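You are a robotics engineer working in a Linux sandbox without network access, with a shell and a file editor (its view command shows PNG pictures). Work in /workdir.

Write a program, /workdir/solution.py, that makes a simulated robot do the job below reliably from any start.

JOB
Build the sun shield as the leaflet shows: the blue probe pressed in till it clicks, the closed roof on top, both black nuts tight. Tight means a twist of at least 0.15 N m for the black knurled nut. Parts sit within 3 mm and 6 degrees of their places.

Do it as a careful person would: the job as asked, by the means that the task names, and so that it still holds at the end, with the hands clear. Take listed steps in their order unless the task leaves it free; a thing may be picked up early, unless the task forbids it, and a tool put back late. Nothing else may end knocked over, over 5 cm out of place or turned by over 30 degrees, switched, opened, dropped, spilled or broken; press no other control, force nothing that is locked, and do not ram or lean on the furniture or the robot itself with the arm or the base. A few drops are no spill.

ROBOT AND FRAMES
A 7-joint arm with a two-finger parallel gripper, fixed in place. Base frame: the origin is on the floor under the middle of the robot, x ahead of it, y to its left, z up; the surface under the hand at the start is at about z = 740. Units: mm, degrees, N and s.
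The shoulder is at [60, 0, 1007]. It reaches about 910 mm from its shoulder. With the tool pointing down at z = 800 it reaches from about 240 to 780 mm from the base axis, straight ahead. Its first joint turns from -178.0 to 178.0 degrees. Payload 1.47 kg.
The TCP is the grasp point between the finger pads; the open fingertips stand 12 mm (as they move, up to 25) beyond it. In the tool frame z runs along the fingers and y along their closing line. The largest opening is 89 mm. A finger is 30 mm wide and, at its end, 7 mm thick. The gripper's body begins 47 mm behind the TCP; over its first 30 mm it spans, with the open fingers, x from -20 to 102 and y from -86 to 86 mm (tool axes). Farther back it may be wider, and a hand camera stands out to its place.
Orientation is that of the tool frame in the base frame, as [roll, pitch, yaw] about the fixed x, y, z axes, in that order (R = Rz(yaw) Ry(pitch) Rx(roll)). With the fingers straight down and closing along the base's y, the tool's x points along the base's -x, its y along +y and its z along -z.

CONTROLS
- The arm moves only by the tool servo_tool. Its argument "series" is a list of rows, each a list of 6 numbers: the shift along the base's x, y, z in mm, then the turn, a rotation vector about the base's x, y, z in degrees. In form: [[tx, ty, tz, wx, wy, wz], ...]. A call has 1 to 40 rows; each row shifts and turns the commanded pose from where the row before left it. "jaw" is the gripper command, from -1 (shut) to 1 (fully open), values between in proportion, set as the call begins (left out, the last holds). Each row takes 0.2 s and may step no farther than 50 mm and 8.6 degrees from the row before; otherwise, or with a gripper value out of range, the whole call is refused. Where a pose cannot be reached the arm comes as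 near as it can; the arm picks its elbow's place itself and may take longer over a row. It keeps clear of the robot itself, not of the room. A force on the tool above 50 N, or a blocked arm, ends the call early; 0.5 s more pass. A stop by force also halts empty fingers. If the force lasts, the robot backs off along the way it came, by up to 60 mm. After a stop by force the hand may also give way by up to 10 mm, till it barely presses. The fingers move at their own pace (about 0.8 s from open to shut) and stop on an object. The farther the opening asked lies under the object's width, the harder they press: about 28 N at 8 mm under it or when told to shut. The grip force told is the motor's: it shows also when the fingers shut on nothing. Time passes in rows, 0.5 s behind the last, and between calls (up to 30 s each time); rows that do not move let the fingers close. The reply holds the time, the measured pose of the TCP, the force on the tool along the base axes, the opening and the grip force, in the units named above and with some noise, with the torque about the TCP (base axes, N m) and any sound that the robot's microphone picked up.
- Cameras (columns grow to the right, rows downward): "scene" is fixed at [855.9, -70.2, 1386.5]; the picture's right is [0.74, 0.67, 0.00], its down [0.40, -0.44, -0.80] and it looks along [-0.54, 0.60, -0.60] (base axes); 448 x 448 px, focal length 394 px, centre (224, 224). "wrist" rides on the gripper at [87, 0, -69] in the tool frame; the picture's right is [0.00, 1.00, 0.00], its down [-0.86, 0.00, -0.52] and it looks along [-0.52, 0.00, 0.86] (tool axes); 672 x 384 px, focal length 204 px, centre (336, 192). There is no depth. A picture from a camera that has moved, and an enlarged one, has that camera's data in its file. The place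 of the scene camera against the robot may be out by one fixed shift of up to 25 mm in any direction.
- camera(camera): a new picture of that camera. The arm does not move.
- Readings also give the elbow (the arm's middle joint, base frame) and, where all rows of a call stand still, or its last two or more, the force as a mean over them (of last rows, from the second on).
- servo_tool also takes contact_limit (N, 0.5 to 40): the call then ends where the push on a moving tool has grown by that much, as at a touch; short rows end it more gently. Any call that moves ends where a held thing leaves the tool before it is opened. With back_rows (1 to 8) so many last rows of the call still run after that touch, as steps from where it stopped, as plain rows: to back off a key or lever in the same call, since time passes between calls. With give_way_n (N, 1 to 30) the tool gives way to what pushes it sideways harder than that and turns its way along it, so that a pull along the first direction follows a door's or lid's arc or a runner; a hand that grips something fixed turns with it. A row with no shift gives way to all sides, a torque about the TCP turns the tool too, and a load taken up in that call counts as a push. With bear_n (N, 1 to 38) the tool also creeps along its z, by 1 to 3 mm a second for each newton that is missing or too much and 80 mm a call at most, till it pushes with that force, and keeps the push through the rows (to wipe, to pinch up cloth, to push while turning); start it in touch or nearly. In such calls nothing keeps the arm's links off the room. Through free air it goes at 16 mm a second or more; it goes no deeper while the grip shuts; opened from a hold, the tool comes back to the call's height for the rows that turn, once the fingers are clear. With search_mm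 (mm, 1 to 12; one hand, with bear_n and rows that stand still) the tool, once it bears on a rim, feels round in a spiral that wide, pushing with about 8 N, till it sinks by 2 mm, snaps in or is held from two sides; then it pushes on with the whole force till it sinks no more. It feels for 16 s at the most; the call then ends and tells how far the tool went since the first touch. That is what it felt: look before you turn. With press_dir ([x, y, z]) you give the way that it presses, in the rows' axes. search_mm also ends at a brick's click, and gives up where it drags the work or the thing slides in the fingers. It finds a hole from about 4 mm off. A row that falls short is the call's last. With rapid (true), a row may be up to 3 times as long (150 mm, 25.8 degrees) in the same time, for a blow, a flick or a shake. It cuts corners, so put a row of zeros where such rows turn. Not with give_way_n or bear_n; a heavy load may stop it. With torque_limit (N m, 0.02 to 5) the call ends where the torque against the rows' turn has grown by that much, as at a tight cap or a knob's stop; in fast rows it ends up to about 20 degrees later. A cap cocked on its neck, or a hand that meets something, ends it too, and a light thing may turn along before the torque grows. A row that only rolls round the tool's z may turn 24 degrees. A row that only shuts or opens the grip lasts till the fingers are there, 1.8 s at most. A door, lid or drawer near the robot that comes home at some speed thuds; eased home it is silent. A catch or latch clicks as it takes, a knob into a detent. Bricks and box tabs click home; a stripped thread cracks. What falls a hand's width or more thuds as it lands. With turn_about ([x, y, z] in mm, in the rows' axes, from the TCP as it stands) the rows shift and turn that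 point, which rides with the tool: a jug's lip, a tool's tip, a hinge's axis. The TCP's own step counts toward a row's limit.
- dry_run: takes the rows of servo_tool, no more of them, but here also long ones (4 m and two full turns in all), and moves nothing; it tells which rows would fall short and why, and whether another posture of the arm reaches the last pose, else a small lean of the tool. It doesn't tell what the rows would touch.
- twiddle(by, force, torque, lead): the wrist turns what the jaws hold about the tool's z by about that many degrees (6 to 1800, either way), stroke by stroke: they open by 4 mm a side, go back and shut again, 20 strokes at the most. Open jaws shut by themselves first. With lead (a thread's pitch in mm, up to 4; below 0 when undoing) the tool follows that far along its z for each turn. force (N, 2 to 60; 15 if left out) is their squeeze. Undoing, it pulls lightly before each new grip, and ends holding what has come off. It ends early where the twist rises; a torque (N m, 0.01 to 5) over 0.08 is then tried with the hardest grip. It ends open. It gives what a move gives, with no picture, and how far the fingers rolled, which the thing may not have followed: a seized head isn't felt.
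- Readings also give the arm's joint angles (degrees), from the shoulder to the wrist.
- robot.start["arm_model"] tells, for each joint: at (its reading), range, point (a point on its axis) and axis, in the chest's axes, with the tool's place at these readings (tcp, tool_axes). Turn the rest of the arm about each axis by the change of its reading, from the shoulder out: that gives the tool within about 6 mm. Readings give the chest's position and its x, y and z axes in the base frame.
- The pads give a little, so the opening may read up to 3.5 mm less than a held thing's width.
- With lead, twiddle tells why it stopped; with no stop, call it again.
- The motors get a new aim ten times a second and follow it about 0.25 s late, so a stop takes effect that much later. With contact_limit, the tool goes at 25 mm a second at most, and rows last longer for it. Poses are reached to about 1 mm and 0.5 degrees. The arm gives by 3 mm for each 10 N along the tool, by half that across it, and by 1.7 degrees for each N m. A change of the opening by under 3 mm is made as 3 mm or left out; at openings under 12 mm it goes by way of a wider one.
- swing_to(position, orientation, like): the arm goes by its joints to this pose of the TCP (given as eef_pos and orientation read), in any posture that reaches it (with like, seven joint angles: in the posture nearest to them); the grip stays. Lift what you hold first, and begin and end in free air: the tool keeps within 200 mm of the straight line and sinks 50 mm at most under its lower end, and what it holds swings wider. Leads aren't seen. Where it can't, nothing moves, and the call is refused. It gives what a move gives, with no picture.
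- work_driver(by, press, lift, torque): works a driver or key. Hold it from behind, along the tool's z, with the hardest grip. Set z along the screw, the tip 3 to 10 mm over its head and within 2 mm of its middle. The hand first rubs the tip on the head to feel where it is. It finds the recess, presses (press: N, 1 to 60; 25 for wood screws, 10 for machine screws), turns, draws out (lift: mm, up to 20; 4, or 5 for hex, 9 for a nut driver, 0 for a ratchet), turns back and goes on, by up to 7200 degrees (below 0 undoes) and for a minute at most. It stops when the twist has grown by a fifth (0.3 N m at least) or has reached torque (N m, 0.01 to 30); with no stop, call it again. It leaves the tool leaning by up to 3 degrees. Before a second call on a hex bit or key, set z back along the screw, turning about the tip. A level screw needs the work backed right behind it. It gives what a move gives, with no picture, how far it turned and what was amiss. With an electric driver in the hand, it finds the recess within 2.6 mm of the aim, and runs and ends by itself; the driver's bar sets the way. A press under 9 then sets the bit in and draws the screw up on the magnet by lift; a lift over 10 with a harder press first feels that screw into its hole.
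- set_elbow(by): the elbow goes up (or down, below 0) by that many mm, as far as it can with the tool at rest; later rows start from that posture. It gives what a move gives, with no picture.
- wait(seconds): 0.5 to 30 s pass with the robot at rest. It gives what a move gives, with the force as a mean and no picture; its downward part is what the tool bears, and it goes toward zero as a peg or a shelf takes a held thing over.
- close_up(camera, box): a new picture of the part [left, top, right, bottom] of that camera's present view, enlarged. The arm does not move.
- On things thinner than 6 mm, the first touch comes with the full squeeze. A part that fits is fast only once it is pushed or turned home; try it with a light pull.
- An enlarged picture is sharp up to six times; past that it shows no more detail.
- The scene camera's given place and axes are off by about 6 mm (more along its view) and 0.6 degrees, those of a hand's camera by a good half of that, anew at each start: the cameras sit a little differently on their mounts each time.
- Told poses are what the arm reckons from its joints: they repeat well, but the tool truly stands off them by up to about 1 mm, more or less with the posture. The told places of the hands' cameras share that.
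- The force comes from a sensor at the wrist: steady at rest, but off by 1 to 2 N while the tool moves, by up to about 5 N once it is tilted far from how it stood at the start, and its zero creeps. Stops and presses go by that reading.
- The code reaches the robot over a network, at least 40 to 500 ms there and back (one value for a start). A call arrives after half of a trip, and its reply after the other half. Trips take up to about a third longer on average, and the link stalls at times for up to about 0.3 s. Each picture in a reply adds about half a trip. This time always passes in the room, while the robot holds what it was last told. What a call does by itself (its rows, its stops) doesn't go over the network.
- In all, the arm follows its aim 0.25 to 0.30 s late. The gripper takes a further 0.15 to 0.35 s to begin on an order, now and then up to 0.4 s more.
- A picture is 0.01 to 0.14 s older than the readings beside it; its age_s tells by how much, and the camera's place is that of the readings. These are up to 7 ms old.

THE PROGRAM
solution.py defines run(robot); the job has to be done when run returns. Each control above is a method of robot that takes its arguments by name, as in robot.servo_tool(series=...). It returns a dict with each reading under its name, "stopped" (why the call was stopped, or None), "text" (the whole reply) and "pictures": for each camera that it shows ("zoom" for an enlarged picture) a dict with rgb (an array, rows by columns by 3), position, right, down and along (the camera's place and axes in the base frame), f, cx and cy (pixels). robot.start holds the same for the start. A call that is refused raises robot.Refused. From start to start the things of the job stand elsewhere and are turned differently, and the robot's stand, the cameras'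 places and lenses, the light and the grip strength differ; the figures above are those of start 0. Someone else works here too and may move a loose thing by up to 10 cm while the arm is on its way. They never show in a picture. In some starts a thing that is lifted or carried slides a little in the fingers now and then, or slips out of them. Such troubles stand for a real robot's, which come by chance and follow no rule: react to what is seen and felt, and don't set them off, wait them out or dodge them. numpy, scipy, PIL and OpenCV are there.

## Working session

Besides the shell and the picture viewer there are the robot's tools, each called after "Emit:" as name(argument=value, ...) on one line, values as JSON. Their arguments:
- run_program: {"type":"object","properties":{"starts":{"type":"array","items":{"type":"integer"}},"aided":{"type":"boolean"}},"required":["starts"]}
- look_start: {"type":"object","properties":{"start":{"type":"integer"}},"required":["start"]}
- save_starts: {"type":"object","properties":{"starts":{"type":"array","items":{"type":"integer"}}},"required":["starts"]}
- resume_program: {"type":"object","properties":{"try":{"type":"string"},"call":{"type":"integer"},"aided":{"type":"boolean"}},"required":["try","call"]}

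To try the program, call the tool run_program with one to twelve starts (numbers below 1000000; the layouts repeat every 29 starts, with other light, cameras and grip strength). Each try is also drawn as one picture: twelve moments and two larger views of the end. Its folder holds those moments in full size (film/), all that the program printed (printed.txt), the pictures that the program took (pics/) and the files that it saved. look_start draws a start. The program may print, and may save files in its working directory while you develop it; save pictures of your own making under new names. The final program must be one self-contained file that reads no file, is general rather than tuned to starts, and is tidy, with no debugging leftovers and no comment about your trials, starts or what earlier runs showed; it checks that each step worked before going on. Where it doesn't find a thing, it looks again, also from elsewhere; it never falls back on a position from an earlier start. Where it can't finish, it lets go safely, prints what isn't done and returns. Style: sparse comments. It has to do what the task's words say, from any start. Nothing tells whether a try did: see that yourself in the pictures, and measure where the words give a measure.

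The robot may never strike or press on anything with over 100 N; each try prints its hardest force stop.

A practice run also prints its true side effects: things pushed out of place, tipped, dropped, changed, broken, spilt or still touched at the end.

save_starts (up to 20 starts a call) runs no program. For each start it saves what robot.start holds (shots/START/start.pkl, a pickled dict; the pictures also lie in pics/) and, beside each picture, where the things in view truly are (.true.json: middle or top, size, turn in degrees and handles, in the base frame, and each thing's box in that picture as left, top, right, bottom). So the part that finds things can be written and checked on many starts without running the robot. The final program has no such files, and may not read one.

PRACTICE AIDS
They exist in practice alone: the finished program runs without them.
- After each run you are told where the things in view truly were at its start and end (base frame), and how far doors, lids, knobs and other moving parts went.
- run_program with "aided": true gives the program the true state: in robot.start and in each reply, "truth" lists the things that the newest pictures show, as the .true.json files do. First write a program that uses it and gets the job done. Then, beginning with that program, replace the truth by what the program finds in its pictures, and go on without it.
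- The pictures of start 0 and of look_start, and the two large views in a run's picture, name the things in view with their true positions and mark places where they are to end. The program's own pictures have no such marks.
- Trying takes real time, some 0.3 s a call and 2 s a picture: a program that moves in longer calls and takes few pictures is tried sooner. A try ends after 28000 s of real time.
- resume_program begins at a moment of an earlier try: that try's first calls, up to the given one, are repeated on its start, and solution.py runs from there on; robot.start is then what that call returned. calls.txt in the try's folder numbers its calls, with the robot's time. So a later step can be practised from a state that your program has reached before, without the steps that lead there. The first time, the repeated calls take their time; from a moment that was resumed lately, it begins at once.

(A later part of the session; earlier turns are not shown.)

```bash
cd /workdir && cat src/60_hand.py
```

```text
class Hand:
    """Picks parts up, keeps track of how they sit in the fingers, and puts them down."""

    def __init__(self, bench):
        self.bench, self.arm, self.eye = bench, bench.arm, bench.eye
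        self.note = bench.note
        self.part = self.grip = self.held = None
        self.failed, self.shoved = [], []

    def holding(self):
        return self.held is not None and self.arm.laden() and abs(self.arm.width - self.grip.width) < 4

    def fetch(self, kind):
        for _ in range(12):
            part, ground, upright = self.bench.search(kind)
            grip = upright and self.choose_grip(part, ground)
            if not grip:
                self.shove(part, ground)
                continue
            self.pick(part, grip)
            if grip.ready:
                return
            if grip.roll:
                self.roll_over()
            else:
                self.put_down()
        raise GiveUp(f'the {kind} could not be taken the right way')

    def choose_grip(self, part, ground):
        bench, box, options = self.bench, KINDS[part.kind].box, []
        for grip in grips(part.kind, part.pose, max(bench.level, part.pose(fill(box))[:, 2].min())):
            points = grip.tool(hand_points(grip.width + SPARE))
            low = points[points[:, 2] < bench.level + 20]
            local = part.pose.inv()(low)
            low = low[np.linalg.norm(local - np.clip(local, *np.transpose(box)), np.inf, axis=1) > 5]
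            crowding = min(ground.at(ground.clutter, low).sum(), 8)
            overhang = min(ground.at(ground.inland, grip.tool([[108, 0, -66]]))[0], 60)
            awkward = abs(wrap(grip.tool.yaw - self.arm.side(part.pose.p)))
            tried = sum(np.linalg.norm(grip.tool.p - t.p) < 8 and np.linalg.norm(rotvec(grip.tool.R @ t.R.T)) < 20
                        for t in self.failed)
            if tried < 2:
                options.append((grip.cost + 12 * crowding + overhang / 10 + awkward / 45 + 25 * tried, grip))
        for cost, grip in sorted(options, key=lambda option: option[0]):
            if self.can_use(grip):
                self.note('grip', part.kind, grip.width, grip.ready, len(grip.roll), grip.cost, round(cost, 1), grip.tool.yaw)
                return grip
        return None

    def can_use(self, grip):
        return all(self.bench.workable(tool, hand_points(grip.width + SPARE)) for tool in (grip.tool, *grip.roll))

    def push_starts(self, part, point, way):
        """Yields poses from which the shut fingertips push a part's side, on a line through `point`."""
        body = part.pose(fill(KINDS[part.kind].box))
        for turn, tilt in [(0, 0), (0, 55), *product((90, -90, 180), (0, 22, 32, 45))]:
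            tool = pinch(point, self.bench.level + 3, bearing(way) + turn, tilt, 0, 0)
            tips = tool(hand_points(0))
            lead = (tips[tips[:, 2] < body[:, 2].max()] @ way).max()
            yield tool.shifted(((body @ way).min() - lead - 5) * way)

    def shoves(self, part, ground):
        """Yields the ways to push a part towards open bench, to turn it, or to drag it by its top."""
        bench, kind = self.bench, KINDS[part.kind]
        place, body = bench.point(part.pose.p), part.pose(fill(kind.box))
        room = {a: ground.at(ground.room, place + np.outer([1, 2], SHOVE * heading(a))).min()
                for a in range(0, 360, 15)}
        ways = [heading(a) for a in sorted(room, key=room.get, reverse=True)
                if room[a] > min(10, max(room.values()) - 1) and bench.clearance(body + 25 * heading(a)) > -3]
        for way in ways:
            yield Shove(self.push_starts(part, place, way), way, False, part.pose.shifted((SHOVE - 5) * way))
        if part.kind in ('ring', 'roof'):
            for side, end in product((90, -90), (1, -1)):
                way = heading(part.pose.yaw + side)
                point = place + 30 * end * heading(part.pose.yaw)
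                turned = Pose(part.pose.p + 28 * way, rot(24 * np.sign(side) * end * Z) @ part.pose.R)
                roomy = ground.at(ground.room, point[None] + 60 * way)[0] > 5
                if roomy and bench.clearance(turned(fill(kind.box))) > 3:
                    yield Shove(self.push_starts(part, point, way), way, False, turned)
        for way in ways:
            starts = (pinch(place + 0.4 * kind.radius * way, bench.level + 10, head, tilt, 0, 0)
                      for tilt in (0, 22, 45) for head in range(0, 360, 30))
            yield Shove(starts, way, True, part.pose.shifted((SHOVE - 5) * way))

    def plan_shove(self, part, ground):
        """A start and a shove after which the part can be gripped or, if it lies far out, is at least nearer."""
        bench, hand, tip = self.bench, hand_points(0), tip_reach(0) * Z

        def distance(pose):
            return np.linalg.norm((pose.p - self.arm.points[0])[:2])

        def grippable(pose):
            return any(map(self.can_use, grips(part.kind, pose, bench.level)))

        def nearer(pose):
            return 650 < distance(pose) < distance(part.pose) - 30

        def usable(tool, way):
            return (all(np.linalg.norm(tool(tip) - spot) > 12 for spot in self.shoved)
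                    and bench.workable(tool, hand) and bench.workable(tool.shifted(SHOVE * way), hand))

        for helps in (grippable, nearer):
            for shove in self.shoves(part, ground):
                start = next((tool for tool in shove.starts if usable(tool, shove.way)), None)
                if start and helps(shove.outcome):
                    self.shoved.append(start(tip))
                    return start, shove
        raise Retry(f'the {part.kind} lies out of reach')

    def shove(self, part, ground):
        """Moves a part that cannot be gripped as it lies."""
        arm = self.arm
        start, shove = self.plan_shove(part, ground)
        self.note('shove', part.pose.p, part.pose.yaw, start.p, start.yaw, start.R[:, 2], shove.way, shove.on_top, shove.outcome.p, shove.outcome.yaw)
        arm.jaws(0)
        self.bench.travel(start.shifted(HOVER * Z))
        if arm.feel(start, 3, 3):
            arm.feel(start.shifted(SHOVE * shove.way), 6, 3)
        elif shove.on_top:
            rows = [[0.0] * 6] * 4 + [[*(SHOVE / 24 * shove.way).tolist(), 0, 0, 0]] * 24
            arm.read(self.bench.robot.servo_tool(series=rows, bear_n=4, press_dir=[0, 0, -1]))
            arm.aim = arm.tool

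    def pick(self, part, grip):
        arm, bench = self.arm, self.bench
        arm.jaws(grip.width + SPARE)
        self.failed.append(grip.tool)
        held = grip.tool.inv() @ part.pose
        bench.travel(grip.tool.shifted(HOVER * Z))
        for height in (20, 0, None):
            seen = bench.locate(part, 0.35)
            if seen is None or np.linalg.norm(seen.pose.p - part.pose.p) > 8:
                self.failed.pop()
                raise Retry(f'the {part.kind} has moved')
            if seen.score > 0.75:
                part, grip = seen, grip._replace(tool=seen.pose @ held.inv())
            touched = height is not None and not arm.feel(grip.tool.shifted(height * Z), 5, 4)
            if touched and arm.tool.p[2] > grip.tool.p[2] + 1.5:
                raise Retry('the fingers met something')
        # The fingers centre the part along their closing line.
        held.p[::2] = arm.tool.inv()(part.pose.p)[::2]
        self.part, self.grip, self.held = part, grip, held
        arm.jaws(0)
        if not self.holding():
            self.release()
            raise Retry(f'the fingers missed the {part.kind}')
        arm.move(arm.aim.shifted(LOW_H * Z), 8)
        if not self.holding():
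            raise Retry(f'the {part.kind} stayed on the bench')
        self.failed.pop()
        bench.ground.vacate(part.pose(fill(KINDS[part.kind].box)))

    def measure(self):
        """Sees how the part sits in the fingers now."""
        name = self.part.kind
        if not self.holding():
            raise Retry(f'the {name} slipped out')
        view = self.eye.close((self.arm.tool @ self.held)(5 * Z), KINDS[name].radius + 6)
        shape = held_probe_shape if name == 'probe' else KINDS[name].shape
        slack = [5, 0.5, 4, 0.5, 8, 0.3 if name in ('nut', 'probe') else 1]

        def moved(x):
            return Pose(self.held.p + x[:3], rot(x[3:]) @ self.held.R)

        def fitted(drop, tip, reaches):
            seed = np.array([0, 0, drop, 0, tip, 0])
            x, match = adjust(lambda x: [(view, view.cam, view.tool @ moved(seed + x), shape)], slack, reaches)
            return match * (np.abs(seed + x)[0] < 12), seed + x

        match, x = fitted(0, 0, (3, 1.5, 0.7))
        other = max((fitted(*slide, (5, 2.5, 1.2, 0.7)) for slide in SLIDES), key=lambda result: result[0])
        self.note('held', self.held.p, x, match, other[1], other[0])
        if other[0] > match + 0.1:
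            match, x = other
        if match < (0.4 if name == 'nut' else 0.55):
            raise Retry(f'the {name} sits badly in the fingers')
        if name == 'probe':
            # Seen nearly end on, its distance is too vague to trust a small change.
            ray = unit(self.held.p - self.eye.mount.p)
            x[:3] -= np.clip(x[:3] @ ray, -1.5, 1.5) * ray
        self.held = moved(x)
        self.bench.robot.log[-1]['fit'] = (name, (view.tool @ self.held).p, (view.tool @ self.held).R)
        return view

    def load(self):
        return np.vstack([hand_points(self.grip.width), self.held(fill(KINDS[self.part.kind].box))])

    def low(self, tool):
        """A tool pose at the height where the hand and the part just pass over things that lie on the bench."""
        return tool.shifted((self.bench.level + LOW_H - tool(self.load())[:, 2].min()) * Z)

    def clear(self, poses, margin):
        load = self.load()
        return all(self.bench.clearance(pose(load)) > margin for pose in poses)

    def low_at(self, place, R):
        return self.low(Pose(place - R @ self.held.p, R))

    def can_skim(self, start, goal):
        way = self.arm.way(start, goal)
        return self.clear(way[:1], 5) and self.clear(way[1:], 12) and all(map(self.bench.easy, way[::-2]))

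    def low_way(self, goal):
        """The poses of a low way to `goal`, straight or round the stand, or None."""
        bench, start = self.bench, self.arm.aim
        if start.p[2] > self.low(start).p[2] + 10 or not (self.clear([goal], 12) and bench.easy(goal)):
            return None
        if self.can_skim(start, goal):
            return [goal]
        places = np.array([bench.stand.p + r * heading(a) for r in (150, 210) for a in range(0, 360, 30)])
        places = places[bench.ground.at(bench.ground.shore, places) > 50]
        corners = [self.low_at(place, R) for place in places for R in (start.R, goal.R)]
        corners.sort(key=lambda pose: np.linalg.norm(pose.p - start.p) + np.linalg.norm(pose.p - goal.p))
        for corner in corners:
            if self.clear([corner], 12) and self.can_skim(start, corner) and self.can_skim(corner, goal):
                return [corner, goal]
        return None

    def skim(self, way):
        return way is not None and all(self.arm.glide(pose, 8) for pose in way)

    def stages(self, goal):
        """Yields where the part may rise beside the stand, how high it has to, and a measure of the risk.

        The hand is upright there: slanting it only on the last stretch keeps the wrist's joints off their ends.
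        """
        bench, ground, radius = self.bench, self.bench.ground, KINDS[self.part.kind].radius
        here = (self.arm.aim @ self.held).p
        places = [bench.stand.p + (BASE_R + radius + gap) * heading(goal.yaw + side)
                  for side in range(0, 360, 30) for gap in (12, 40, 70)]
        for place in [here, *places]:
            stage = self.low_at(place, attitude(goal.yaw))
            room, shore = (ground.at(image, place[None])[0] for image in (ground.room, ground.shore))
            if place is not here and (shore < 40 or not self.clear([stage], 12)):
                continue
            risk = np.linalg.norm((place - here)[:2]) / 4 + 2 * max(90 - shore, 0)
            risk += 4 * max(radius - room, 0) * (place is not here)
            for height in goal.p[2] + np.arange(0, 130, 10):
                top, end = (Pose(np.r_[pose.p[:2], height], pose.R) for pose in (stage, goal))
                # The part may have slid down in the fingers.
                if self.clear((pose.shifted(-drop * Z) for pose in between(top, end)[::-1] for drop in (22, 0)), 4):
                    yield stage, top, end, risk + 2 * height + np.linalg.norm(top.p - end.p)
                    break

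    def carry(self, goal):
        """Takes the part to a pose over the stand. It stays low where it can, so that it cannot fall far."""
        arm, bench = self.arm, self.bench
        for stage, top, end, risk in sorted(self.stages(goal), key=lambda route: route[-1]):
            way = self.low_way(stage) if self.clear(between(stage, top), 10) and bench.easy(top) else None
            if way:
                self.note('route', len(way), bench.stand.inv()((arm.aim @ self.held).p), bench.stand.inv()((stage @ self.held).p), bench.stand.inv()((end @ self.held).p), risk)
                between_rods = (end @ self.held).p[2] < bench.level + ROD_H
                if (self.skim(way) and arm.go(top, 25) and (arm.feel(end, 6) if between_rods else arm.go(end, 20))
                        and arm.feel(goal, 6)):
                    return
                break
        self.note('high route')
        bench.travel(goal)

    def release(self):
        if self.held is not None or self.arm.laden():
            self.held = None
            self.arm.jaws(max(self.arm.width, self.grip.width if self.grip else 0) + SPARE)

    def has_room(self, grip):
        points = grip.tool(hand_points(grip.width + SPARE))
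        ground = self.bench.ground
        return ground.at(ground.gap, points[points[:, 2] < self.bench.level + 20]).min(initial=99) > 8

    def free_places(self):
        """Yields tool poses that put the held part on bare bench nearby, where it can be taken for assembly."""
        bench, ground, part = self.bench, self.bench.ground, self.part
        hand, box = hand_points(self.grip.width + SPARE), KINDS[part.kind].box
        body = part.pose(fill(box))
        radius = np.linalg.norm((ground.points - self.arm.points[0])[..., :2], axis=2)
        distance = np.linalg.norm((ground.points - part.pose.p)[..., :2], axis=2)
        free = (ground.room > box[1][1] + 18) & (ground.shore > 60) & (radius > 360) & (radius < 690) & (distance > 20)
        merit = 1000 - distance + 2 * np.minimum(ground.room, KINDS[part.kind].radius + 30)
        for _, place, _ in ground.peaks(merit * free, 0, 25):
            for turn in (0, 30, -30, 60, -60, 90, -90, 135, -135, 180):
                carry = flat(place * [1, 1, 0], turn) @ Pose(part.pose.p * [-1, -1, 0])
                grip = self.grip._replace(tool=carry @ self.grip.tool)
                roomy = ground.at(ground.room, carry(body)).min() > 15 and self.has_room(grip)
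                if roomy and bench.workable(grip.tool, hand):
                    onward = grips(part.kind, carry @ part.pose, bench.level)
                    if any((g.ready or g.roll) and self.has_room(g) and self.can_use(g) for g in onward):
                        yield grip.tool
                        break

    def touch_down(self, tool):
        """Lowers the held part until it meets something; tells how high the fingertips then are."""
        corners = [[x, 0, tip_reach(self.grip.width)] for x in (15, -15)]
        self.arm.feel(tool.shifted((self.bench.level - tool(corners)[:, 2].min()) * Z), 4, 3)
        return self.arm.tool(corners)[:, 2].min() - self.bench.level

    def put_down(self):
        places = sorted(islice(self.free_places(), 6), key=lambda tool: self.low_way(self.low(tool)) is None)
        for tool in [*places[:4], self.grip.tool]:
            if not self.skim(self.low_way(self.low(tool))):
                self.bench.travel(tool.shifted(HOVER * Z))
            height = self.touch_down(tool)
            self.note('put down', tool.p, height)
            if height < 16:
                self.release()
                return self.bench.rise()
        raise GiveUp(f'there is no room to put the {self.part.kind} down')

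    def roll_over(self):
        for tool in self.grip.roll:
            self.arm.move(tool.shifted(LOW_H * Z), 8)
        self.set_down_here()
        self.bench.rise()

    def set_down_here(self):
        if self.holding():
            self.touch_down(self.arm.aim)
        self.release()

    def empty(self):
        if self.holding():
            self.put_down()
        self.release()
```

```bash
cd /workdir && cat src/10_head.py src/45_grip.py src/50_bench.py
```

```text
"""Builds the sun shield: probe, three louvre rings, roof and two nuts."""
from collections import namedtuple
from contextlib import suppress
from functools import cached_property, lru_cache, partial
from itertools import islice, product

import cv2
import numpy as np
from scipy.ndimage import gaussian_filter1d, map_coordinates
from scipy.optimize import least_squares
from scipy.spatial.transform import Rotation

X, Y, Z = np.eye(3)

ROUGH_LEVEL = 740.0  # of the bench, until it is measured

# Part dimensions in mm; heights are above the bench.
BASE_R, BASE_H = 58.0, 14.0
PLATE_H, SOCKET_H, ROD_H = 46.0, 57.0, 130.0
ROD_X = 30.0
SHELL_H = 18.0
NUT_R, NUT_H, BOSS_H = 12.6, 14.0, 4.2
PROBE_R, PLUG_END, CAP_END = 7.5, 20.0, 27.0
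PROBE_HOME = SOCKET_H + 10.5
ROOF_TOP = PLATE_H + 4 * SHELL_H
PITCH, PUSH = 0.7, 30.0
BITE, TIGHT, BEAR = 0.13, 0.28, 8.0

SAFE_H, LOW_H, HOVER, SPARE, SHOVE = 205.0, 28.0, 45.0, 9.0, 48.0
TILTS = (0, 12, -12, 22, -22, 32, 45, 55)
ATTEMPTS = 8
# Shifts along and across the line of the rods, and turns, to try when a part does not go in.
SEARCH = [(0, 0, 0), (0, 0, 0), (0, 1.1, 0), (0, -1.1, 0), (1.1, 0, 0), (-1.1, 0, 0), (0, 0, 1.2), (0, 0, -1.2),
          (1.4, 1.4, 0), (-1.4, -1.4, 0), (1.4, -1.4, 0), (-1.4, 1.4, 0)]
# How far a held part may have slid down in the fingers, and tipped.
SLIDES = [(0, 0), (4, -2), (8, -5), (12, -8), (16, -12), (4, 4), (8, 6), (0, -8), (0, 8)]


class Retry(Exception):
    """This attempt at a step failed, and the step may be tried again."""


class GiveUp(Exception):
    """The job cannot be finished."""


def unit(v):
    return v / np.linalg.norm(v, axis=-1, keepdims=True)


def wrap(a):
    return (a + 180) % 360 - 180


def bearing(v):
    return np.degrees(np.arctan2(v[1], v[0]))


def heading(a):
    return np.array([np.cos(np.radians(a)), np.sin(np.radians(a)), 0.0])


def rot(w):
    return Rotation.from_rotvec(w, degrees=True).as_matrix()


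def rotvec(R):
    return Rotation.from_matrix(R).as_rotvec(degrees=True)


def squared_up(axes):
    """The rotation whose columns are nearest to three given axes."""
    return Rotation.from_matrix(np.transpose(axes)).as_matrix()


def attitude(head, tilt=0.0):
    """Fingers down, camera towards `head`; a positive tilt swings the fingers that way too."""
    return Rotation.from_euler('ZYX', [head, -tilt, 180], degrees=True).as_matrix()


def tip_reach(opening):
    """How far the fingertips stand beyond the TCP; they swing on 55 mm links."""
    return np.sqrt(55.0 ** 2 - (opening / 2 - 9.0) ** 2) - 30.05


class Pose:
    def __init__(self, p, R=np.eye(3)):
        self.p, self.R = np.array(p, float), R

    def __call__(self, points):
        return np.asarray(points, float) @ self.R.T + self.p

    def __matmul__(self, other):
        return Pose(self(other.p), self.R @ other.R)

    def inv(self):
        return Pose(-self.p @ self.R, self.R.T)

    def shifted(self, d):
        return Pose(self.p + d, self.R)

    def nudged(self, x):
        return self @ Pose(x[:3], rot(x[3:]))

    @property
    def yaw(self):
        return bearing(self.R[:, 0])


def flat(p, yaw):
    return Pose(p, rot(yaw * Z))


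def between(start, end):
    turn = rotvec(end.R @ start.R.T)
    return [Pose(start.p + t * (end.p - start.p), rot(t * turn) @ start.R) for t in np.linspace(0, 1, 9)]


# For each kind of part: how to spot it, its edges, how to fit it whichever way up, its radius and the box round it.
Kind = namedtuple('Kind', 'spot shape tumbled radius box')
SHELL_BOX = [(-46, 46), (-28, 28), (0, SHELL_H)]
KINDS = {'ring': Kind(spot_shells, ring_shape, partial(fit_shell, ring_shape), 54, SHELL_BOX),
         'roof': Kind(spot_shells, roof_shape, partial(fit_shell, roof_shape), 54, SHELL_BOX),
         'nut': Kind(spot_nuts, nut_shape, fit_nut, 18, [(-NUT_R, NUT_R)] * 2 + [(0, NUT_H)]),
         'probe': Kind(spot_probes, probe_shape, fit_probe, 30, [(-PROBE_R, PROBE_R)] * 2 + [(-PLUG_END, CAP_END)])}

# A grip that is not `ready` for assembly serves to roll the part over through the tool poses in `roll`,
# or else to carry it to a better place on the bench.
Grip = namedtuple('Grip', 'tool width ready cost roll', defaults=[()])
Shove = namedtuple('Shove', 'starts way on_top outcome')


def fill(box):
    return np.reshape(np.meshgrid(*(np.linspace(a, b, int((b - a) / 8) + 2) for a, b in box)), (3, -1)).T


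@lru_cache
def hand_points(opening):
    """Points that fill the fingers, linkage, body, camera and wrist, in the tool frame."""
    tip, half = tip_reach(opening), opening / 2
    boxes = [((-15, 15), (half, half + 7), (tip - 41, tip)),
             ((-9, 9), (half + 7, half + 14), (tip - 41, tip - 9)),
             ((-15, 15), (half, half + 19), (tip - 60, tip - 41)),
             ((-15, 15), (0, 56 + 0.35 * opening), (-70, -40)),
             ((-21, 29), (0, 52), (-80, -47)),
             ((-58, 40), (0, 52), (-140, -80)),
             ((40, 108), (0, 22), (-125, -66)),
             ((-58, -50), (0, 52), (-280, -140))]
    points = np.vstack([fill(box) for box in boxes])
    return np.vstack([points, points * [1, -1, 1]])


def pinch(point, floor, head, tilt, width, inset):
    """The tool pose that closes round `point`, the pads' lowest corner `inset` beside it and at height `floor`."""
    R, lean = attitude(head, tilt), np.sign(tilt)
    corner = np.r_[(point - lean * inset * heading(head))[:2], floor]
    return Pose(corner - R @ [-15 * lean, 0, tip_reach(width)], R)


def fallen_nut_grips(pose, floor):
    """A nut on its head is rolled on to its side, and from there on to its boss."""
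    on_side = pose.R[2, 2] > -0.5
    knurl = pose((NUT_H + BOSS_H) / 2 * Z)
    for head in bearing(pose.R[:, 2]) + np.arange(0, 360, 90 if on_side else 15):
        facing = heading(head) @ pose.R[:, 2]
        if facing < -0.5 or not on_side:
            roll = [pinch(knurl, floor + 1.2, head, tilt, 24, 18 * (tilt < 0)) for tilt in (35, 15, 0, -28)]
            yield Grip(pinch(knurl, floor + 0.8, head, 55, 24, 4 * on_side), 24, False, 0, roll)
        width = NUT_H if on_side and abs(facing) < 0.5 else 24
        for tilt in TILTS:
            yield Grip(pinch(knurl, floor + 1.5, head, tilt, width, 4 * (tilt < 40)), width, False, 30 + abs(tilt))


def flip_grip(pose, floor, head):
    """A shell on its back is taken near one end and swung over, until it topples the right way up."""
    tool = pinch(pose.p, floor + 4, head, 62, 56, 20)
    body = (tool.inv() @ pose)(fill(SHELL_BOX))
    attitudes = [attitude(head, tilt) for tilt in (35, 10, -20, -50)]
    return Grip(tool, 56, False, 0, [Pose(np.r_[pose.p[:2], floor - (body @ R[2]).min()], R) for R in attitudes])


def grips(kind, pose, floor):
    if kind == 'nut' and pose.R[2, 2] < 0.5:
        yield from fallen_nut_grips(pose, floor)
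    elif kind == 'nut':
        for head in range(0, 360, 15):
            for tilt in TILTS:
                ready = -20 < tilt < 40
                tool = pinch(pose.p, floor + (2 if tilt else 4), head, tilt, 24, 5)
                yield Grip(tool, 24, ready, abs(tilt) + 20 * (not ready))
    elif kind == 'probe' and pose.R[2, 2] > 0.9:
        for head, tilt in product(range(0, 360, 15), (62, *TILTS)):
            ready = tilt > 50
            yield Grip(pinch(pose.p, floor + 7, head, tilt, 15, 7), 15, ready, 62 - tilt if ready else 30 + abs(tilt))
    elif kind == 'probe':
        cap = bearing(pose.R[:, 2])
        yield Grip(pinch(pose.p, floor + 1.5, cap, -28, 15, 13), 15, True, 0)
        for tilt in TILTS:
            for head in (cap, cap + 180):
                yield Grip(pinch(pose.p, floor + 1.5, head, tilt, 15, 5), 15, False, 20 + abs(tilt))
                yield Grip(pinch(pose(3.5 * Z), floor + 1.5, head + 90, tilt, 47, 4), 47, False, 35 + abs(tilt))
    else:
        for head in (pose.yaw, pose.yaw + 180):
            if pose.R[2, 2] < 0:
                yield flip_grip(pose, floor, head)
            else:
                # Off centre, so that the gripper's body fits between the rods.
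                yield Grip(pinch(pose.p - 4.5 * heading(head), floor + 2, head, 0, 56, 0), 56, True, 0)
            for tilt in TILTS:
                # The pads have to meet the low wall where it is straight, or they squeeze the shell out.
                inset = np.interp(abs(tilt), (12, 22, 45), (14, 8, 0))
                end = 32 if abs(tilt) < 20 else 24
                for shift in (0, -end / 2, end / 2, -end, end):
                    tool = pinch(pose.p + shift * heading(head), floor + 1.5, head, tilt, 56, inset)
                    yield Grip(tool, 56, False, 20 + abs(tilt) + abs(shift) / 2)


class Bench:
    """Moves over the bench and finds things on it."""

    def __init__(self, robot):
        self.robot = robot
        self.arm = Arm(robot)
        self.eye = Eye(robot, self.arm)
        self.level = ROUGH_LEVEL
        self.stand = None
        self.plugged, self.stacked = False, 0
        self.ground = None

    def note(self, *a):
        print(self.arm.reply['t'], *a, file=self.robot.out, flush=True)

    def point(self, p, height=0.0):
        return np.array([p[0], p[1], self.level + height])

    def above(self, pose):
        """The pose lifted to the safe height, and drawn in as far as the arm's reach demands."""
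        height = max(pose.p[2] - self.level, SAFE_H + 55 * (pose.R[2, 2] > -0.6))
        for pull in (0, 12, 24, 40):
            lifted = Pose(self.point(pose.p - pull * heading(self.arm.side(pose.p)), height), pose.R)
            if self.arm.posture(lifted) is not None:
                return lifted
        return None

    def rise(self):
        arm = self.arm
        for count in range(4):
            # Close to the robot's body, a slanted hand only gets up if it turns upright.
            R = attitude(arm.aim.yaw) if count > 1 and arm.tool.p[2] > self.level + 90 else arm.aim.R
            top = self.above(Pose(arm.aim.p, R)) or Pose(self.point(arm.aim.p, SAFE_H), R)
            if arm.tool.p[2] > top.p[2] - 8:
                return
            if np.linalg.norm((top.p - arm.aim.p)[:2]) > 1:
                arm.go(arm.aim.shifted(25 * Z))
            arm.go(top, 25)
        if arm.tool.p[2] < self.level + SAFE_H - 30:
            raise Retry('the hand cannot rise')

    def travel(self, goal):
        """Goes to a pose by way of the safe height, gently if a part is held, and comes down with care."""
        arm = self.arm
        self.rise()
        top = self.above(goal)
        if top is None:
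            raise Retry('a place is out of reach')
        if not arm.reach(top):
            raise Retry('the arm was stopped on its way')
        if np.linalg.norm(top.p - goal.p) > 1 and not arm.feel(goal, 6):
            raise Retry('the hand did not get down to its place')

    def clearance(self, points):
        """The least distance of some points from the stand and what is built on it; the low base needs less margin."""
        x, y, z = self.stand.inv()(points).T
        rod = np.hypot(np.abs(x) - ROD_X, y) - (NUT_R if self.stacked == 4 else 2)
        solids = [(np.hypot(x, y) - BASE_R + 3, BASE_H - 3), (rod, ROD_H + 2 * (self.stacked == 4)),
                  (box_distance(x, y, 46, 28, 14), PLATE_H + self.stacked * SHELL_H),
                  (np.hypot(x, y) - 9, PROBE_HOME + CAP_END if self.plugged else SOCKET_H)]
        return min(np.maximum(distance, z - top).min() for distance, top in solids)

    def easy(self, tool):
        """Whether the arm reaches a pose with its wrist bent and clear of the robot's body."""
        angles = self.arm.posture(tool)
        return angles is not None and abs(angles[5]) > 15 and angles[3] < 169

    def workable(self, tool, hand):
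        """Whether the hand can come down to a pose, clear of the stand."""
        hover = tool.shifted(HOVER * Z)
        if not (self.clearance(tool(hand)) > 6 and self.easy(tool) and self.easy(hover)):
            return False
        top = self.above(hover)
        return top is not None and self.clearance(Pose((top.p + hover.p) / 2, tool.R)(hand)) > 6

    def look_down(self, p, distance):
        """Puts the camera over a place, or as near to that as the arm reaches."""
        for tilt in (16, 26, 36, 46):
            goal = self.eye.facing(self.point(p), attitude(self.arm.side(p), tilt), distance, 16)
            goal.p[2] = max(goal.p[2], self.level + SAFE_H)
            if self.arm.posture(goal) is not None:
                return self.travel(goal)
        raise Retry('a viewpoint is out of reach')

    def look_back(self, target, head, tilt, distance, slant):
        """Puts the camera beyond a thing; if the arm is too short for that, the hand slants outwards."""
        goals = [self.eye.facing(target, attitude(head, tilt + more), distance, slant + more) for more in (0, 6, 12)]
        self.travel(next((goal for goal in goals if self.arm.posture(goal) is not None), goals[-1]))

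    def find_stand(self):
        side = self.arm.side(self.arm.tool.p)
        for offset in (0, -35, 35, -70, 70, 0):
            self.travel(Pose(self.point(450 * heading(side + offset), 360), attitude(side + offset, 15)))
            view = self.eye.wide()
            for guess in spot_stands(view, self.point(view.cam.p), 600):
                try:
                    if np.linalg.norm(guess.pose.p[:2]) < 800:
                        return self.calibrate(guess.pose.p)
                except Retry as trouble:
                    print(f'Looking for the stand: {trouble}.')
        raise GiveUp('the stand was not found')

    def calibrate(self, place):
        """Finds the stand and the camera's true mounting together, from views all round."""
        arm, eye = self.arm, self.eye
        side = arm.side(place)
        self.travel(eye.facing(place, attitude(side), 300, 5))
        stand = next(spot_stands(eye.close(place, 130), place, 90), None)
        if stand is None:
            raise Retry('it is not where it seemed to be')
        stand = stand.pose
        out, left = heading(side), heading(side + 90)
        over = stand(SAFE_H * Z) - 40 * out
        views, fingers = [], []
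        arm.jaws(20)
        for shift, turn, tilt in ((0, 0, 0), (-90 * left, 0, 0), (-40 * left, -90, 0), (70 * out, -125, 0),
                                  (70 * out, 125, 0), (40 * left, 90, 0), (90 * left, 0, 0), (-50 * out, 0, 20)):
            self.travel(Pose(over + shift, attitude(side + turn, tilt)))
            views.append(eye.close(stand(30 * Z), 62))
            if abs(turn) >= 90:
                view = eye.close(arm.tool([12, 0, 20]), 14)
                behind = view.sample(view.classes, view.tool([[[14, y, 32] for y in range(-24, 25, 4)]]))
                if behind[..., DARK].mean() < 0.1:
                    fingers.append((view, finger_shape(arm.width)))

        def scene(x):
            mount, pose = eye.told_mount.nudged(x[:6]), stand.nudged(np.r_[x[6:9], 0, 0, x[9]])
            return ([(v, v.tool @ mount, pose, stand_shape) for v in views]
                    + [(v, v.tool @ mount, v.tool, shape) for v, shape in fingers])

        x, match = adjust(scene, [3, 3, 5, 0.2, 0.2, 0.2, 20, 20, 20, 10], (10, 7, 4, 2, 1.2, 0.8))
        self.note('calibrate', x, match, len(fingers))
        if match < 0.55:
            raise Retry('the views of it do not agree')
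        eye.mount = eye.told_mount.nudged(x[:6])
        self.stand = stand.nudged(np.r_[x[6:9], 0, 0, x[9]])
        self.level = self.stand.p[2]
        self.note('stand', self.stand.p, self.stand.yaw)

    def shell_seat(self, index):
        return self.stand.shifted((PLATE_H + index * SHELL_H) * Z)

    def fit_base(self, view, guess):
        return fit_lying(view, covered_base_shape(PLATE_H + self.stacked * SHELL_H), guess)

    def check_stand(self):
        stand, match = self.fit_base(self.eye.close(self.stand(30 * Z), 62), self.stand)
        self.note('check', self.stand.inv()(stand.p), match)
        if match < 0.2 or np.linalg.norm(stand.p - self.stand.p) > 3:
            raise Retry('the stand has moved')

    def recover_stand(self):
        self.look_down(self.stand.p, 420)
        view = self.eye.wide()
        guesses = list(spot_shells(view, self.shell_seat(self.stacked - 1).p, 160)) if self.stacked else []
        for guess in guesses + list(spot_stands(view, self.stand.p, 160)):
            stand = Pose(self.point(guess.pose.p), self.stand.R)
            stand, match = self.fit_base(self.eye.close(stand(30 * Z), 70), stand)
            self.note('recover', stand.p, stand.yaw, match)
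            if match > 0.3:
                self.stand = Pose(stand.p, self.stand.R)
                return
        raise Retry('the stand is out of sight')

    def view_stand(self, head):
        """Looks down on the loose stand, and follows it if it has shifted."""
        for _ in range(3):
            self.travel(self.eye.facing(self.stand.p, attitude(head, 4), 300, 4))
            view = self.eye.close(self.stand(60 * Z), 62)
            stand, match = self.fit_base(view, self.stand)
            shift = np.linalg.norm(stand.p - self.stand.p)
            self.note('track', self.stand.inv()(stand.p), match)
            if match < (0.2 if shift < 1.5 else 0.4):
                self.recover_stand()
                continue
            self.stand = Pose(stand.p, self.stand.R)
            if shift < 4:
                return view
        raise Retry('the stand cannot be made out')

    def track_stand(self, head):
        """Measures the stand again: its round base tells the place, and its top tells the heading."""
        view = self.view_stand(head)
        if self.stacked:
            shape, top, play = outline_shape, self.shell_seat(self.stacked - 1), 0.6
        else:
            shape, top, play = plate_shape, self.stand, 0
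        yaw, match = fit_turn(view, shape, top)
        self.note('   top', wrap(yaw - self.stand.yaw), match)
        if match < 0.3:
            raise Retry('the top of the stand cannot be made out')
        self.stand = flat(self.stand.p, yaw - np.clip(wrap(yaw - self.stand.yaw), -play, play))

    def candidates(self, kind):
        """Yields what looks like a loose part of a kind, from one viewpoint after another."""
        out, left = heading(self.arm.side(self.stand.p)), heading(self.arm.side(self.stand.p) + 90)
        for shift in (0 * out, 130 * out, 220 * left, -140 * left, -110 * out, 400 * left - 100 * out):
            self.look_down(self.stand.p + shift, 420)
            view = self.eye.wide()
            self.ground = Ground(view, self.stand.p + shift, 420)
            parts = [p for p in KINDS[kind].spot(view, self.stand.p + shift, 420) if p.kind == kind]
            parts = [(np.linalg.norm((p.pose.p - self.stand.p)[:2]), p) for p in parts]
            for distance, part in sorted(parts, key=lambda entry: entry[0] + 2000 * max(0.85 - entry[1].score, 0)):
                on_bench = self.ground.at(self.ground.inland, part.pose.p[None])[0] < KINDS[kind].radius + 10
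                if on_bench and distance > 50 and np.linalg.norm((part.pose.p - self.arm.points[0])[:2]) < 880:
                    yield part

    def search(self, kind):
        """Gives a loose part, a map of its neighbourhood, and whether it lies so that it can be gripped."""
        doubtful = []
        for guess in self.candidates(kind):
            self.look_down(guess.pose.p, 295)
            part, view = self.locate(guess, 0.55, first=True), self.eye.wide()
            ground = Ground(view, self.point(guess.pose.p), 150)
            if part:
                return part, ground, True
            guess = next((p for p in KINDS[kind].spot(view, self.point(guess.pose.p), 110)
                          if p.kind == kind and np.linalg.norm((p.pose.p - guess.pose.p)[:2]) < 30), None)
            if guess is None:
                continue
            view = self.eye.close(guess.pose(10 * Z), KINDS[kind].radius + 14)
            pose, match = fit_perched(view, KINDS[kind].shape, guess.pose)
            self.note('perched', kind, pose.p, rotvec(pose.R @ guess.pose.R.T), match, guess.score)
            # A shell on its back looks like one that floats level, lower than anything that could bear it.
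            on_its_back = kind in ('ring', 'roof') and pose.R[2, 2] > 0.99 and 8 < pose.p[2] - self.level < 12.5
            if match < 0.6:
                doubtful.append((guess, ground, False))
            elif not on_its_back:
                return Part(kind, pose, match), ground, True
        if not doubtful:
            raise GiveUp(f'no usable {kind} was found')
        return max(doubtful, key=lambda entry: entry[0].score)

    def locate(self, part, floor, first=False):
        """Measures a loose part from close by; the first look also tells which way up it is."""
        kind = KINDS[part.kind]
        view = self.eye.close(part.pose(5 * Z), kind.radius + 8)
        if first:
            pose, match = kind.tumbled(view, part.pose)
            if np.linalg.norm((pose.p - self.stand.p)[:2]) < BASE_R - 2:
                pose, match = kind.tumbled(view, part.pose.shifted(BASE_H * Z))
        else:
            round_from_above = part.kind in ('nut', 'probe') and abs(part.pose.R[2, 2]) > 0.9
            pose, match = fit_lying(view, kind.shape, part.pose, 0.01 if round_from_above else 6)
        self.note('locate', part.kind, pose.p, pose.p - part.pose.p, pose.R[:, 2], match)
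        self.robot.log[-1]['fit'] = (part.kind, pose.p, pose.R)
        return Part(part.kind, pose, match) if match > floor else None
```

```bash
cd /workdir && cat src/70_job.py; cat runs/059_start72/calls.txt | cut -c1-200 | sed -n 1,80p; ls runs/059_start72/pics | head -80
```

```text
class Assembly:
    """The steps of the leaflet. Each first looks whether it is done, so that it can be repeated."""

    def __init__(self, robot):
        self.robot = robot
        self.bench = Bench(robot)
        self.hand = Hand(self.bench)
        self.arm, self.eye = self.bench.arm, self.bench.eye
        self.note = self.bench.note

    def facing_out(self, yaw):
        """Of a heading and its opposite, the one that points farther away from the robot."""
        return min((yaw, yaw + 180), key=lambda head: abs(wrap(head - self.arm.side(self.bench.stand.p))))

    def along_rods(self):
        return self.facing_out(self.bench.stand.yaw)

    def across_rods(self):
        return self.facing_out(self.bench.stand.yaw + 90)

    def upright(self, place, head):
        """A seat at `place` for the held round part, rolled so that the hand points towards `head`."""
        R = attitude(head) @ self.hand.held.R
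        swing = np.cross(R[:, 2], Z)
        angle = np.degrees(np.arctan2(np.linalg.norm(swing), R[2, 2]))
        return Pose(place, rot(angle * unit(swing + 1e-12)) @ R)

    def height(self):
        """The held part's height over the bench."""
        return (self.arm.tool @ self.hand.held).p[2] - self.bench.level

    def over(self, seat, height, dx=0, dy=0, turn=0):
        """The tool pose that holds the part at a height over its seat."""
        place = self.bench.point(seat.p + self.bench.stand.R @ [dx, dy, 0], height)
        return Pose(place, rot(turn * Z) @ seat.R) @ self.hand.held.inv()

    def enter(self, seat, mouth, force, depth):
        """Feels for the held part's way into its seat, which it meets at height `mouth`."""
        arm, hand = self.arm, self.hand
        arm.tare()
        for offset in np.array(SEARCH, float):
            for _ in range(3):
                hand.measure()
                arm.settle(self.over(seat, mouth + 2.5, *offset))
                arm.press(force, depth + 3.5)
                self.note('enter', offset, self.bench.stand.inv()((arm.tool @ hand.held).p), arm.force - arm.idle)
                if not hand.holding():
                    raise Retry(f'the {hand.part.kind} slipped out')
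                if self.height() < mouth - depth:
                    return
                side = (arm.force - arm.idle) @ self.bench.stand.R * [1, 1, 0]
                arm.move(self.over(seat, mouth + 3, *offset))
                if np.linalg.norm(side) < 1.5:
                    break
                offset = offset + 0.8 * unit(side)
        raise Retry(f'the {hand.part.kind} did not find its way in')

    def sink(self, height, limit):
        self.arm.lower(self.arm.tool.p[2] + height - self.height(), limit)
        self.note('sink', self.bench.stand.inv()((self.arm.tool @ self.hand.held).p), self.arm.force - self.arm.idle)

    def probe_gap(self):
        """How far the probe in the socket stands above its home, or None if the socket is empty."""
        bench, head = self.bench, self.across_rods()
        bench.track_stand(head)
        self.arm.jaws(89)
        bench.look_back(bench.stand(PROBE_HOME * Z), head, 5, 260, 38)
        view = self.eye.close(bench.stand(55 * Z), 48)
        socket = fit_lying(view, stand_shape, bench.stand)[0].shifted(SOCKET_H * Z)

        def fitted(gap):
            probe = Pose((PROBE_HOME - SOCKET_H + gap) * Z)
            x, match = adjust(lambda x: [(view, view.cam, socket.nudged(x) @ probe, probe_shape)],
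                              [0.3, 0.05, 3, 3, 5, 0.1], (5, 2.5, 1.2, 0.7))
            self.note('probe gap', gap, bench.stand.inv()(socket.p), x, match)
            self.robot.log[-1]['fit'] = ('probe', (socket.nudged(x) @ probe).p, (socket.nudged(x) @ probe).R)
            return match, gap + x[2]

        match, gap = max(fitted(gap) for gap in (0, 4, 8))
        return gap if match > 0.5 else None

    def plug_in(self):
        arm, bench, hand = self.arm, self.bench, self.hand
        bench.track_stand(self.across_rods())
        hand.fetch('probe')
        head, mouth = self.across_rods(), SOCKET_H + PLUG_END
        hand.carry(self.over(self.upright(bench.stand.p, head), mouth + 12))
        # Seeing the socket in the same picture as the probe cancels the arm's error in this posture.
        stand, match = fit_lying(hand.measure(), stand_shape, bench.stand)
        self.note('socket', bench.stand.inv()(stand.p), match)
        if match < 0.3:
            raise Retry('the stand has moved')
        self.enter(self.upright(stand.p - 0.3 * heading(head), head), mouth, 9, 2.5)
        arm.press(PUSH, 12)
        self.note('pressed', stand.inv()((arm.tool @ hand.held).p), arm.clicks)
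        hand.release()
        arm.move(arm.aim.shifted(-20 * heading(head) + 10 * Z), 10)

    def press_probe(self, gap):
        """Takes the standing probe by its cap, with the fingertips over its shoulder, and pushes."""
        arm, bench = self.arm, self.bench
        shoulder = bench.stand((PROBE_HOME + gap + 13) * Z)
        arm.jaws(24)
        bench.travel(pinch(shoulder, shoulder[2], self.along_rods(), 0, 12, 0))
        arm.tare()
        arm.jaws(0)
        arm.press(PUSH, gap + 6)
        self.note('pressed', bench.stand.inv()(arm.tool([0,0,24.9])), arm.clicks)
        arm.jaws(24)

    def insert_probe(self, again):
        gap = self.probe_gap() if again else None
        if gap is None:
            self.arm.clicks = 0
            self.plug_in()
            gap = self.probe_gap()
        if gap is not None and (gap > 2 or not self.arm.clicks):
            self.press_probe(gap)
            gap = self.probe_gap()
        if gap is None or gap > 2:
            raise Retry('the probe is not home')
        self.bench.plugged = True

    def shell_on(self, kind):
        """Whether the next shell lies in its place."""
        bench = self.bench
        view, shape = bench.view_stand(self.along_rods()), KINDS[kind].shape
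        seat = bench.shell_seat(bench.stacked)
        pose, match = fit(view, shape, flat(seat.p, fit_turn(view, shape, seat)[0]), [2, 2, 4, 1, 1, 2])
        self.note('seated?', kind, seat.inv()(pose.p), rotvec(pose.R @ seat.R.T), match)
        self.robot.log[-1]['fit'] = (kind, pose.p, pose.R)
        return match > 0.5 and np.abs(pose.p - seat.p).max() < 3 and pose.R[2, 2] > 0.997

    def stack(self, kind, again):
        bench, hand = self.bench, self.hand
        if not (again and self.shell_on(kind)):
            head = self.along_rods()
            bench.track_stand(head)
            hand.fetch(kind)
            seat = bench.shell_seat(bench.stacked)
            if (seat @ hand.held.inv()).R[:, 0] @ heading(head) < 0:
                seat = flat(seat.p, seat.yaw + 180)
            hand.carry(self.over(seat, ROD_H + 19))
            bench.check_stand()
            self.enter(seat, ROD_H, 4, 2.5)
            self.sink(seat.p[2] - bench.level - 3, 5)
            if self.height() > seat.p[2] - bench.level + 8:
                raise Retry(f'the {kind} does not go down')
            hand.release()
            if not self.shell_on(kind):
                raise Retry(f'the {kind} is not in its place')
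        bench.stacked += 1

    def nut_on(self, x):
        """The pose of the nut on the rod at x, or None if the rod is bare."""
        bench = self.bench
        bench.track_stand(self.across_rods())
        seat = Pose(bench.stand([x, 0, ROOF_TOP]))
        bench.look_back(seat(8 * Z), self.across_rods(), 0, 190, 35)
        return self.see_nut(seat, (2, 11))

    def see_nut(self, guess, lifts=(0,)):
        view = self.eye.close(guess(10 * Z), 24)
        fits = [fit(view, nut_shape, guess.shifted(lift * Z), [0.7, 0.7, 3, 0.5, 0.5, 0.1]) for lift in lifts]
        pose, match = max(fits, key=lambda result: result[1])
        self.note('nut', self.bench.stand.inv()(pose.p), rotvec(pose.R), match)
        self.robot.log[-1]['fit'] = ('nut', pose.p, pose.R)
        return Pose(pose.p) if match > 0.5 else None

    def set_nut(self, x):
        bench, hand = self.bench, self.hand
        head = self.across_rods()
        bench.track_stand(head)
        hand.fetch('nut')
        seat = self.upright(bench.stand([x, 0, ROD_H]) - 0.4 * heading(head), head)
        hand.carry(self.over(seat, ROD_H + 19))
        bench.check_stand()
        self.enter(seat, ROD_H, 4, 4.5)
        self.sink(ROOF_TOP, 4)
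        hand.measure()
        if self.height() > ROD_H - 3.5 or np.linalg.norm(((self.arm.tool @ hand.held).p - seat.p)[:2]) > 4:
            raise Retry('the nut does not go on')
        hand.release()

    def tighten(self, grip):
        """Turns until the nut withstands the full twist. Bearing down keeps the loose stand from turning along."""
        arm, turned = self.arm, 0
        for _ in range(5):
            # The knurl has eight flats, which grip best.
            arm.settle(Pose(grip.p, rot(-(turned % 45) * Z) @ grip.R))
            arm.tare()
            zero = arm.reply['wrist_torque'][2]
            arm.jaws(0)
            if not arm.laden():
                raise Retry('the fingers missed the nut')
            twist = arm.hold_still(bear_n=BEAR)['wrist_torque'][2] - zero
            start, side = arm.tool, (arm.force - arm.idle)[:2]
            rows = [[*(0.15 * side).tolist(), 0, 0, 0, 0]] + [[0, 0, 0, 0, 0, -3]] * 20
            reply = arm.read(self.robot.servo_tool(series=rows, bear_n=BEAR, torque_limit=max(TIGHT - twist, 0.15)))
            stroke = wrap(start.yaw - arm.tool.yaw)
            self.note('stroke', stroke, twist, arm.tool.p - grip.p, reply['stopped'])
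            arm.jaws(24 + SPARE)
            arm.go(arm.aim.shifted(4 * Z))
            arm.aim = arm.tool
            if 'torque grew' in reply['text'] and stroke < 8:
                return True
            turned += stroke - 2
        return False

    def screw(self, nut):
        arm, bench = self.arm, self.bench
        head = self.across_rods()
        arm.jaws(24 + SPARE)
        bench.travel(pinch(nut.p, nut.p[2] + 5, head, 0, 24, 0))
        bites = False
        for _ in range(16):
            nut = self.see_nut(nut)
            if nut is None:
                raise Retry('the nut is out of sight')
            grip = pinch(nut.p, nut.p[2] + 4, head, 0, 24, 0)
            if bites and self.tighten(grip):
                return
            arm.settle(grip)
            bites = 'rose to the torque' in arm.read(self.robot.twiddle(by=360, torque=BITE, lead=PITCH))['text']
            arm.aim = arm.tool
            arm.glide(Pose(arm.aim.p, grip.R))
            nut = nut.shifted(-PITCH * Z)
        raise Retry('the nut does not get tight')

    def fasten(self, x, again):
        nut = self.nut_on(x) if again else None
        if nut is None:
            self.set_nut(x)
            nut = self.nut_on(x)
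        if nut is None:
            raise Retry('the nut is not on its rod')
        self.screw(nut)
        nut = self.nut_on(x)
        if nut is None or nut.p[2] > self.bench.level + ROOF_TOP + 2:
            raise Retry('the nut is not down on the roof')

    def steps(self):
        return [('finding the stand', lambda again: self.bench.find_stand()),
                ('the probe', self.insert_probe),
                ('the first ring', partial(self.stack, 'ring')),
                ('the second ring', partial(self.stack, 'ring')),
                ('the third ring', partial(self.stack, 'ring')),
                ('the roof', partial(self.stack, 'roof')),
                ('the first nut', partial(self.fasten, ROD_X)),
                ('the second nut', partial(self.fasten, -ROD_X))]

    def attempt(self, name, step):
        for count in range(ATTEMPTS):
            try:
                self.hand.empty()
                return step(count > 0)
            except (Retry, ValueError, self.robot.Refused) as trouble:
                print(f'Trouble with {name}: {trouble}.')
        raise GiveUp('too many attempts failed')

    def withdraw(self):
        for action in (self.hand.empty, self.hand.set_down_here, self.bench.rise):
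            with suppress(Retry, GiveUp, ValueError, self.robot.Refused):
                action()


def run(robot):
    job = Assembly(robot)
    steps = job.steps()
    try:
        while steps:
            job.attempt(*steps[0])
            del steps[0]
        print('The sun shield is built.')
    except GiveUp as reason:
        print(f'Stopped, as {reason}. Not done: {", ".join(name for name, _ in steps)}.')
    finally:
        job.withdraw()
1 3.7 s swing_to
2 3.8 s camera
3 6.7 s swing_to
4 6.9 s close_up
5 9.5 s servo_tool
6 10.6 s swing_to
7 10.7 s close_up
8 11.9 s swing_to
9 12.0 s close_up
10 14.9 s swing_to
11 15.1 s close_up
12 15.3 s close_up
13 17.1 s swing_to
14 17.2 s close_up
15 17.5 s close_up
16 23.4 s swing_to
17 23.6 s close_up
18 23.8 s close_up
19 25.7 s swing_to
20 25.8 s close_up
21 26.0 s close_up
22 28.9 s swing_to
23 29.1 s close_up
24 30.8 s swing_to
25 31.0 s close_up
26 32.9 s swing_to
27 33.1 s close_up
28 34.3 s swing_to
29 34.5 s camera
30 37.3 s swing_to
31 37.5 s close_up
32 37.7 s camera
33 40.0 s servo_tool
34 43.6 s swing_to
35 49.6 s servo_tool
36 49.7 s close_up
37 51.9 s servo_tool
38 52.1 s close_up
39 54.3 s servo_tool
40 58.0 s swing_to
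41 58.2 s close_up
42 60.2 s servo_tool
43 62.1 s swing_to
44 62.2 s close_up
45 64.2 s swing_to
46 64.4 s close_up
47 66.4 s swing_to
48 66.5 s camera
49 68.8 s swing_to
50 69.0 s close_up
51 69.2 s camera
52 72.0 s servo_tool
53 76.0 s swing_to
54 81.9 s servo_tool
55 82.1 s close_up
56 84.3 s servo_tool
57 84.4 s close_up
58 86.2 s servo_tool
59 88.4 s servo_tool
60 92.4 s swing_to
61 92.5 s close_up
62 94.4 s servo_tool
63 96.3 s swing_to
64 96.4 s close_up
65 98.4 s swing_to
66 98.6 s close_up
67 99.8 s swing_to
68 100.0 s camera
69 103.1 s swing_to
70 103.3 s close_up
71 103.5 s camera
72 106.4 s servo_tool
73 110.4 s swing_to
74 116.3 s servo_tool
75 116.5 s close_up
76 118.7 s servo_tool
77 118.8 s close_up
78 120.6 s servo_tool
79 122.8 s servo_tool
80 126.8 s swing_to
000_scene.json
000_scene.png
000_wrist.json
000_wrist.png
002_wrist.json
002_wrist.png
005_zoom.json
005_zoom.png
008_zoom.json
008_zoom.png
011_zoom.json
011_zoom.png
013_zoom.json
013_zoom.png
014_zoom.json
014_zoom.png
017_zoom.json
017_zoom.png
018_zoom.json
018_zoom.png
021_zoom.json
021_zoom.png
022_zoom.json
022_zoom.png
024_zoom.json
024_zoom.png
025_zoom.json
025_zoom.png
028_zoom.json
028_zoom.png
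030_zoom.json
030_zoom.png
032_zoom.json
032_zoom.png
035_wrist.json
035_wrist.png
037_zoom.json
037_zoom.png
038_wrist.json
038_wrist.png
044_zoom.json
044_zoom.png
046_zoom.json
046_zoom.png
050_zoom.json
050_zoom.png
053_zoom.json
053_zoom.png
056_zoom.json
056_zoom.png
058_wrist.json
058_wrist.png
060_zoom.json
060_zoom.png
061_wrist.json
061_wrist.png
067_zoom.json
067_zoom.png
069_zoom.json
069_zoom.png
074_zoom.json
074_zoom.png
078_zoom.json
078_zoom.png
080_zoom.json
080_zoom.png
083_wrist.json
083_wrist.png
085_zoom.json
085_zoom.png
086_wrist.json
086_wrist.png
092_zoom.json
092_zoom.png
094_zoom.json
094_zoom.png
099_zoom.json
099_zoom.png
103_zoom.json
103_zoom.png
```

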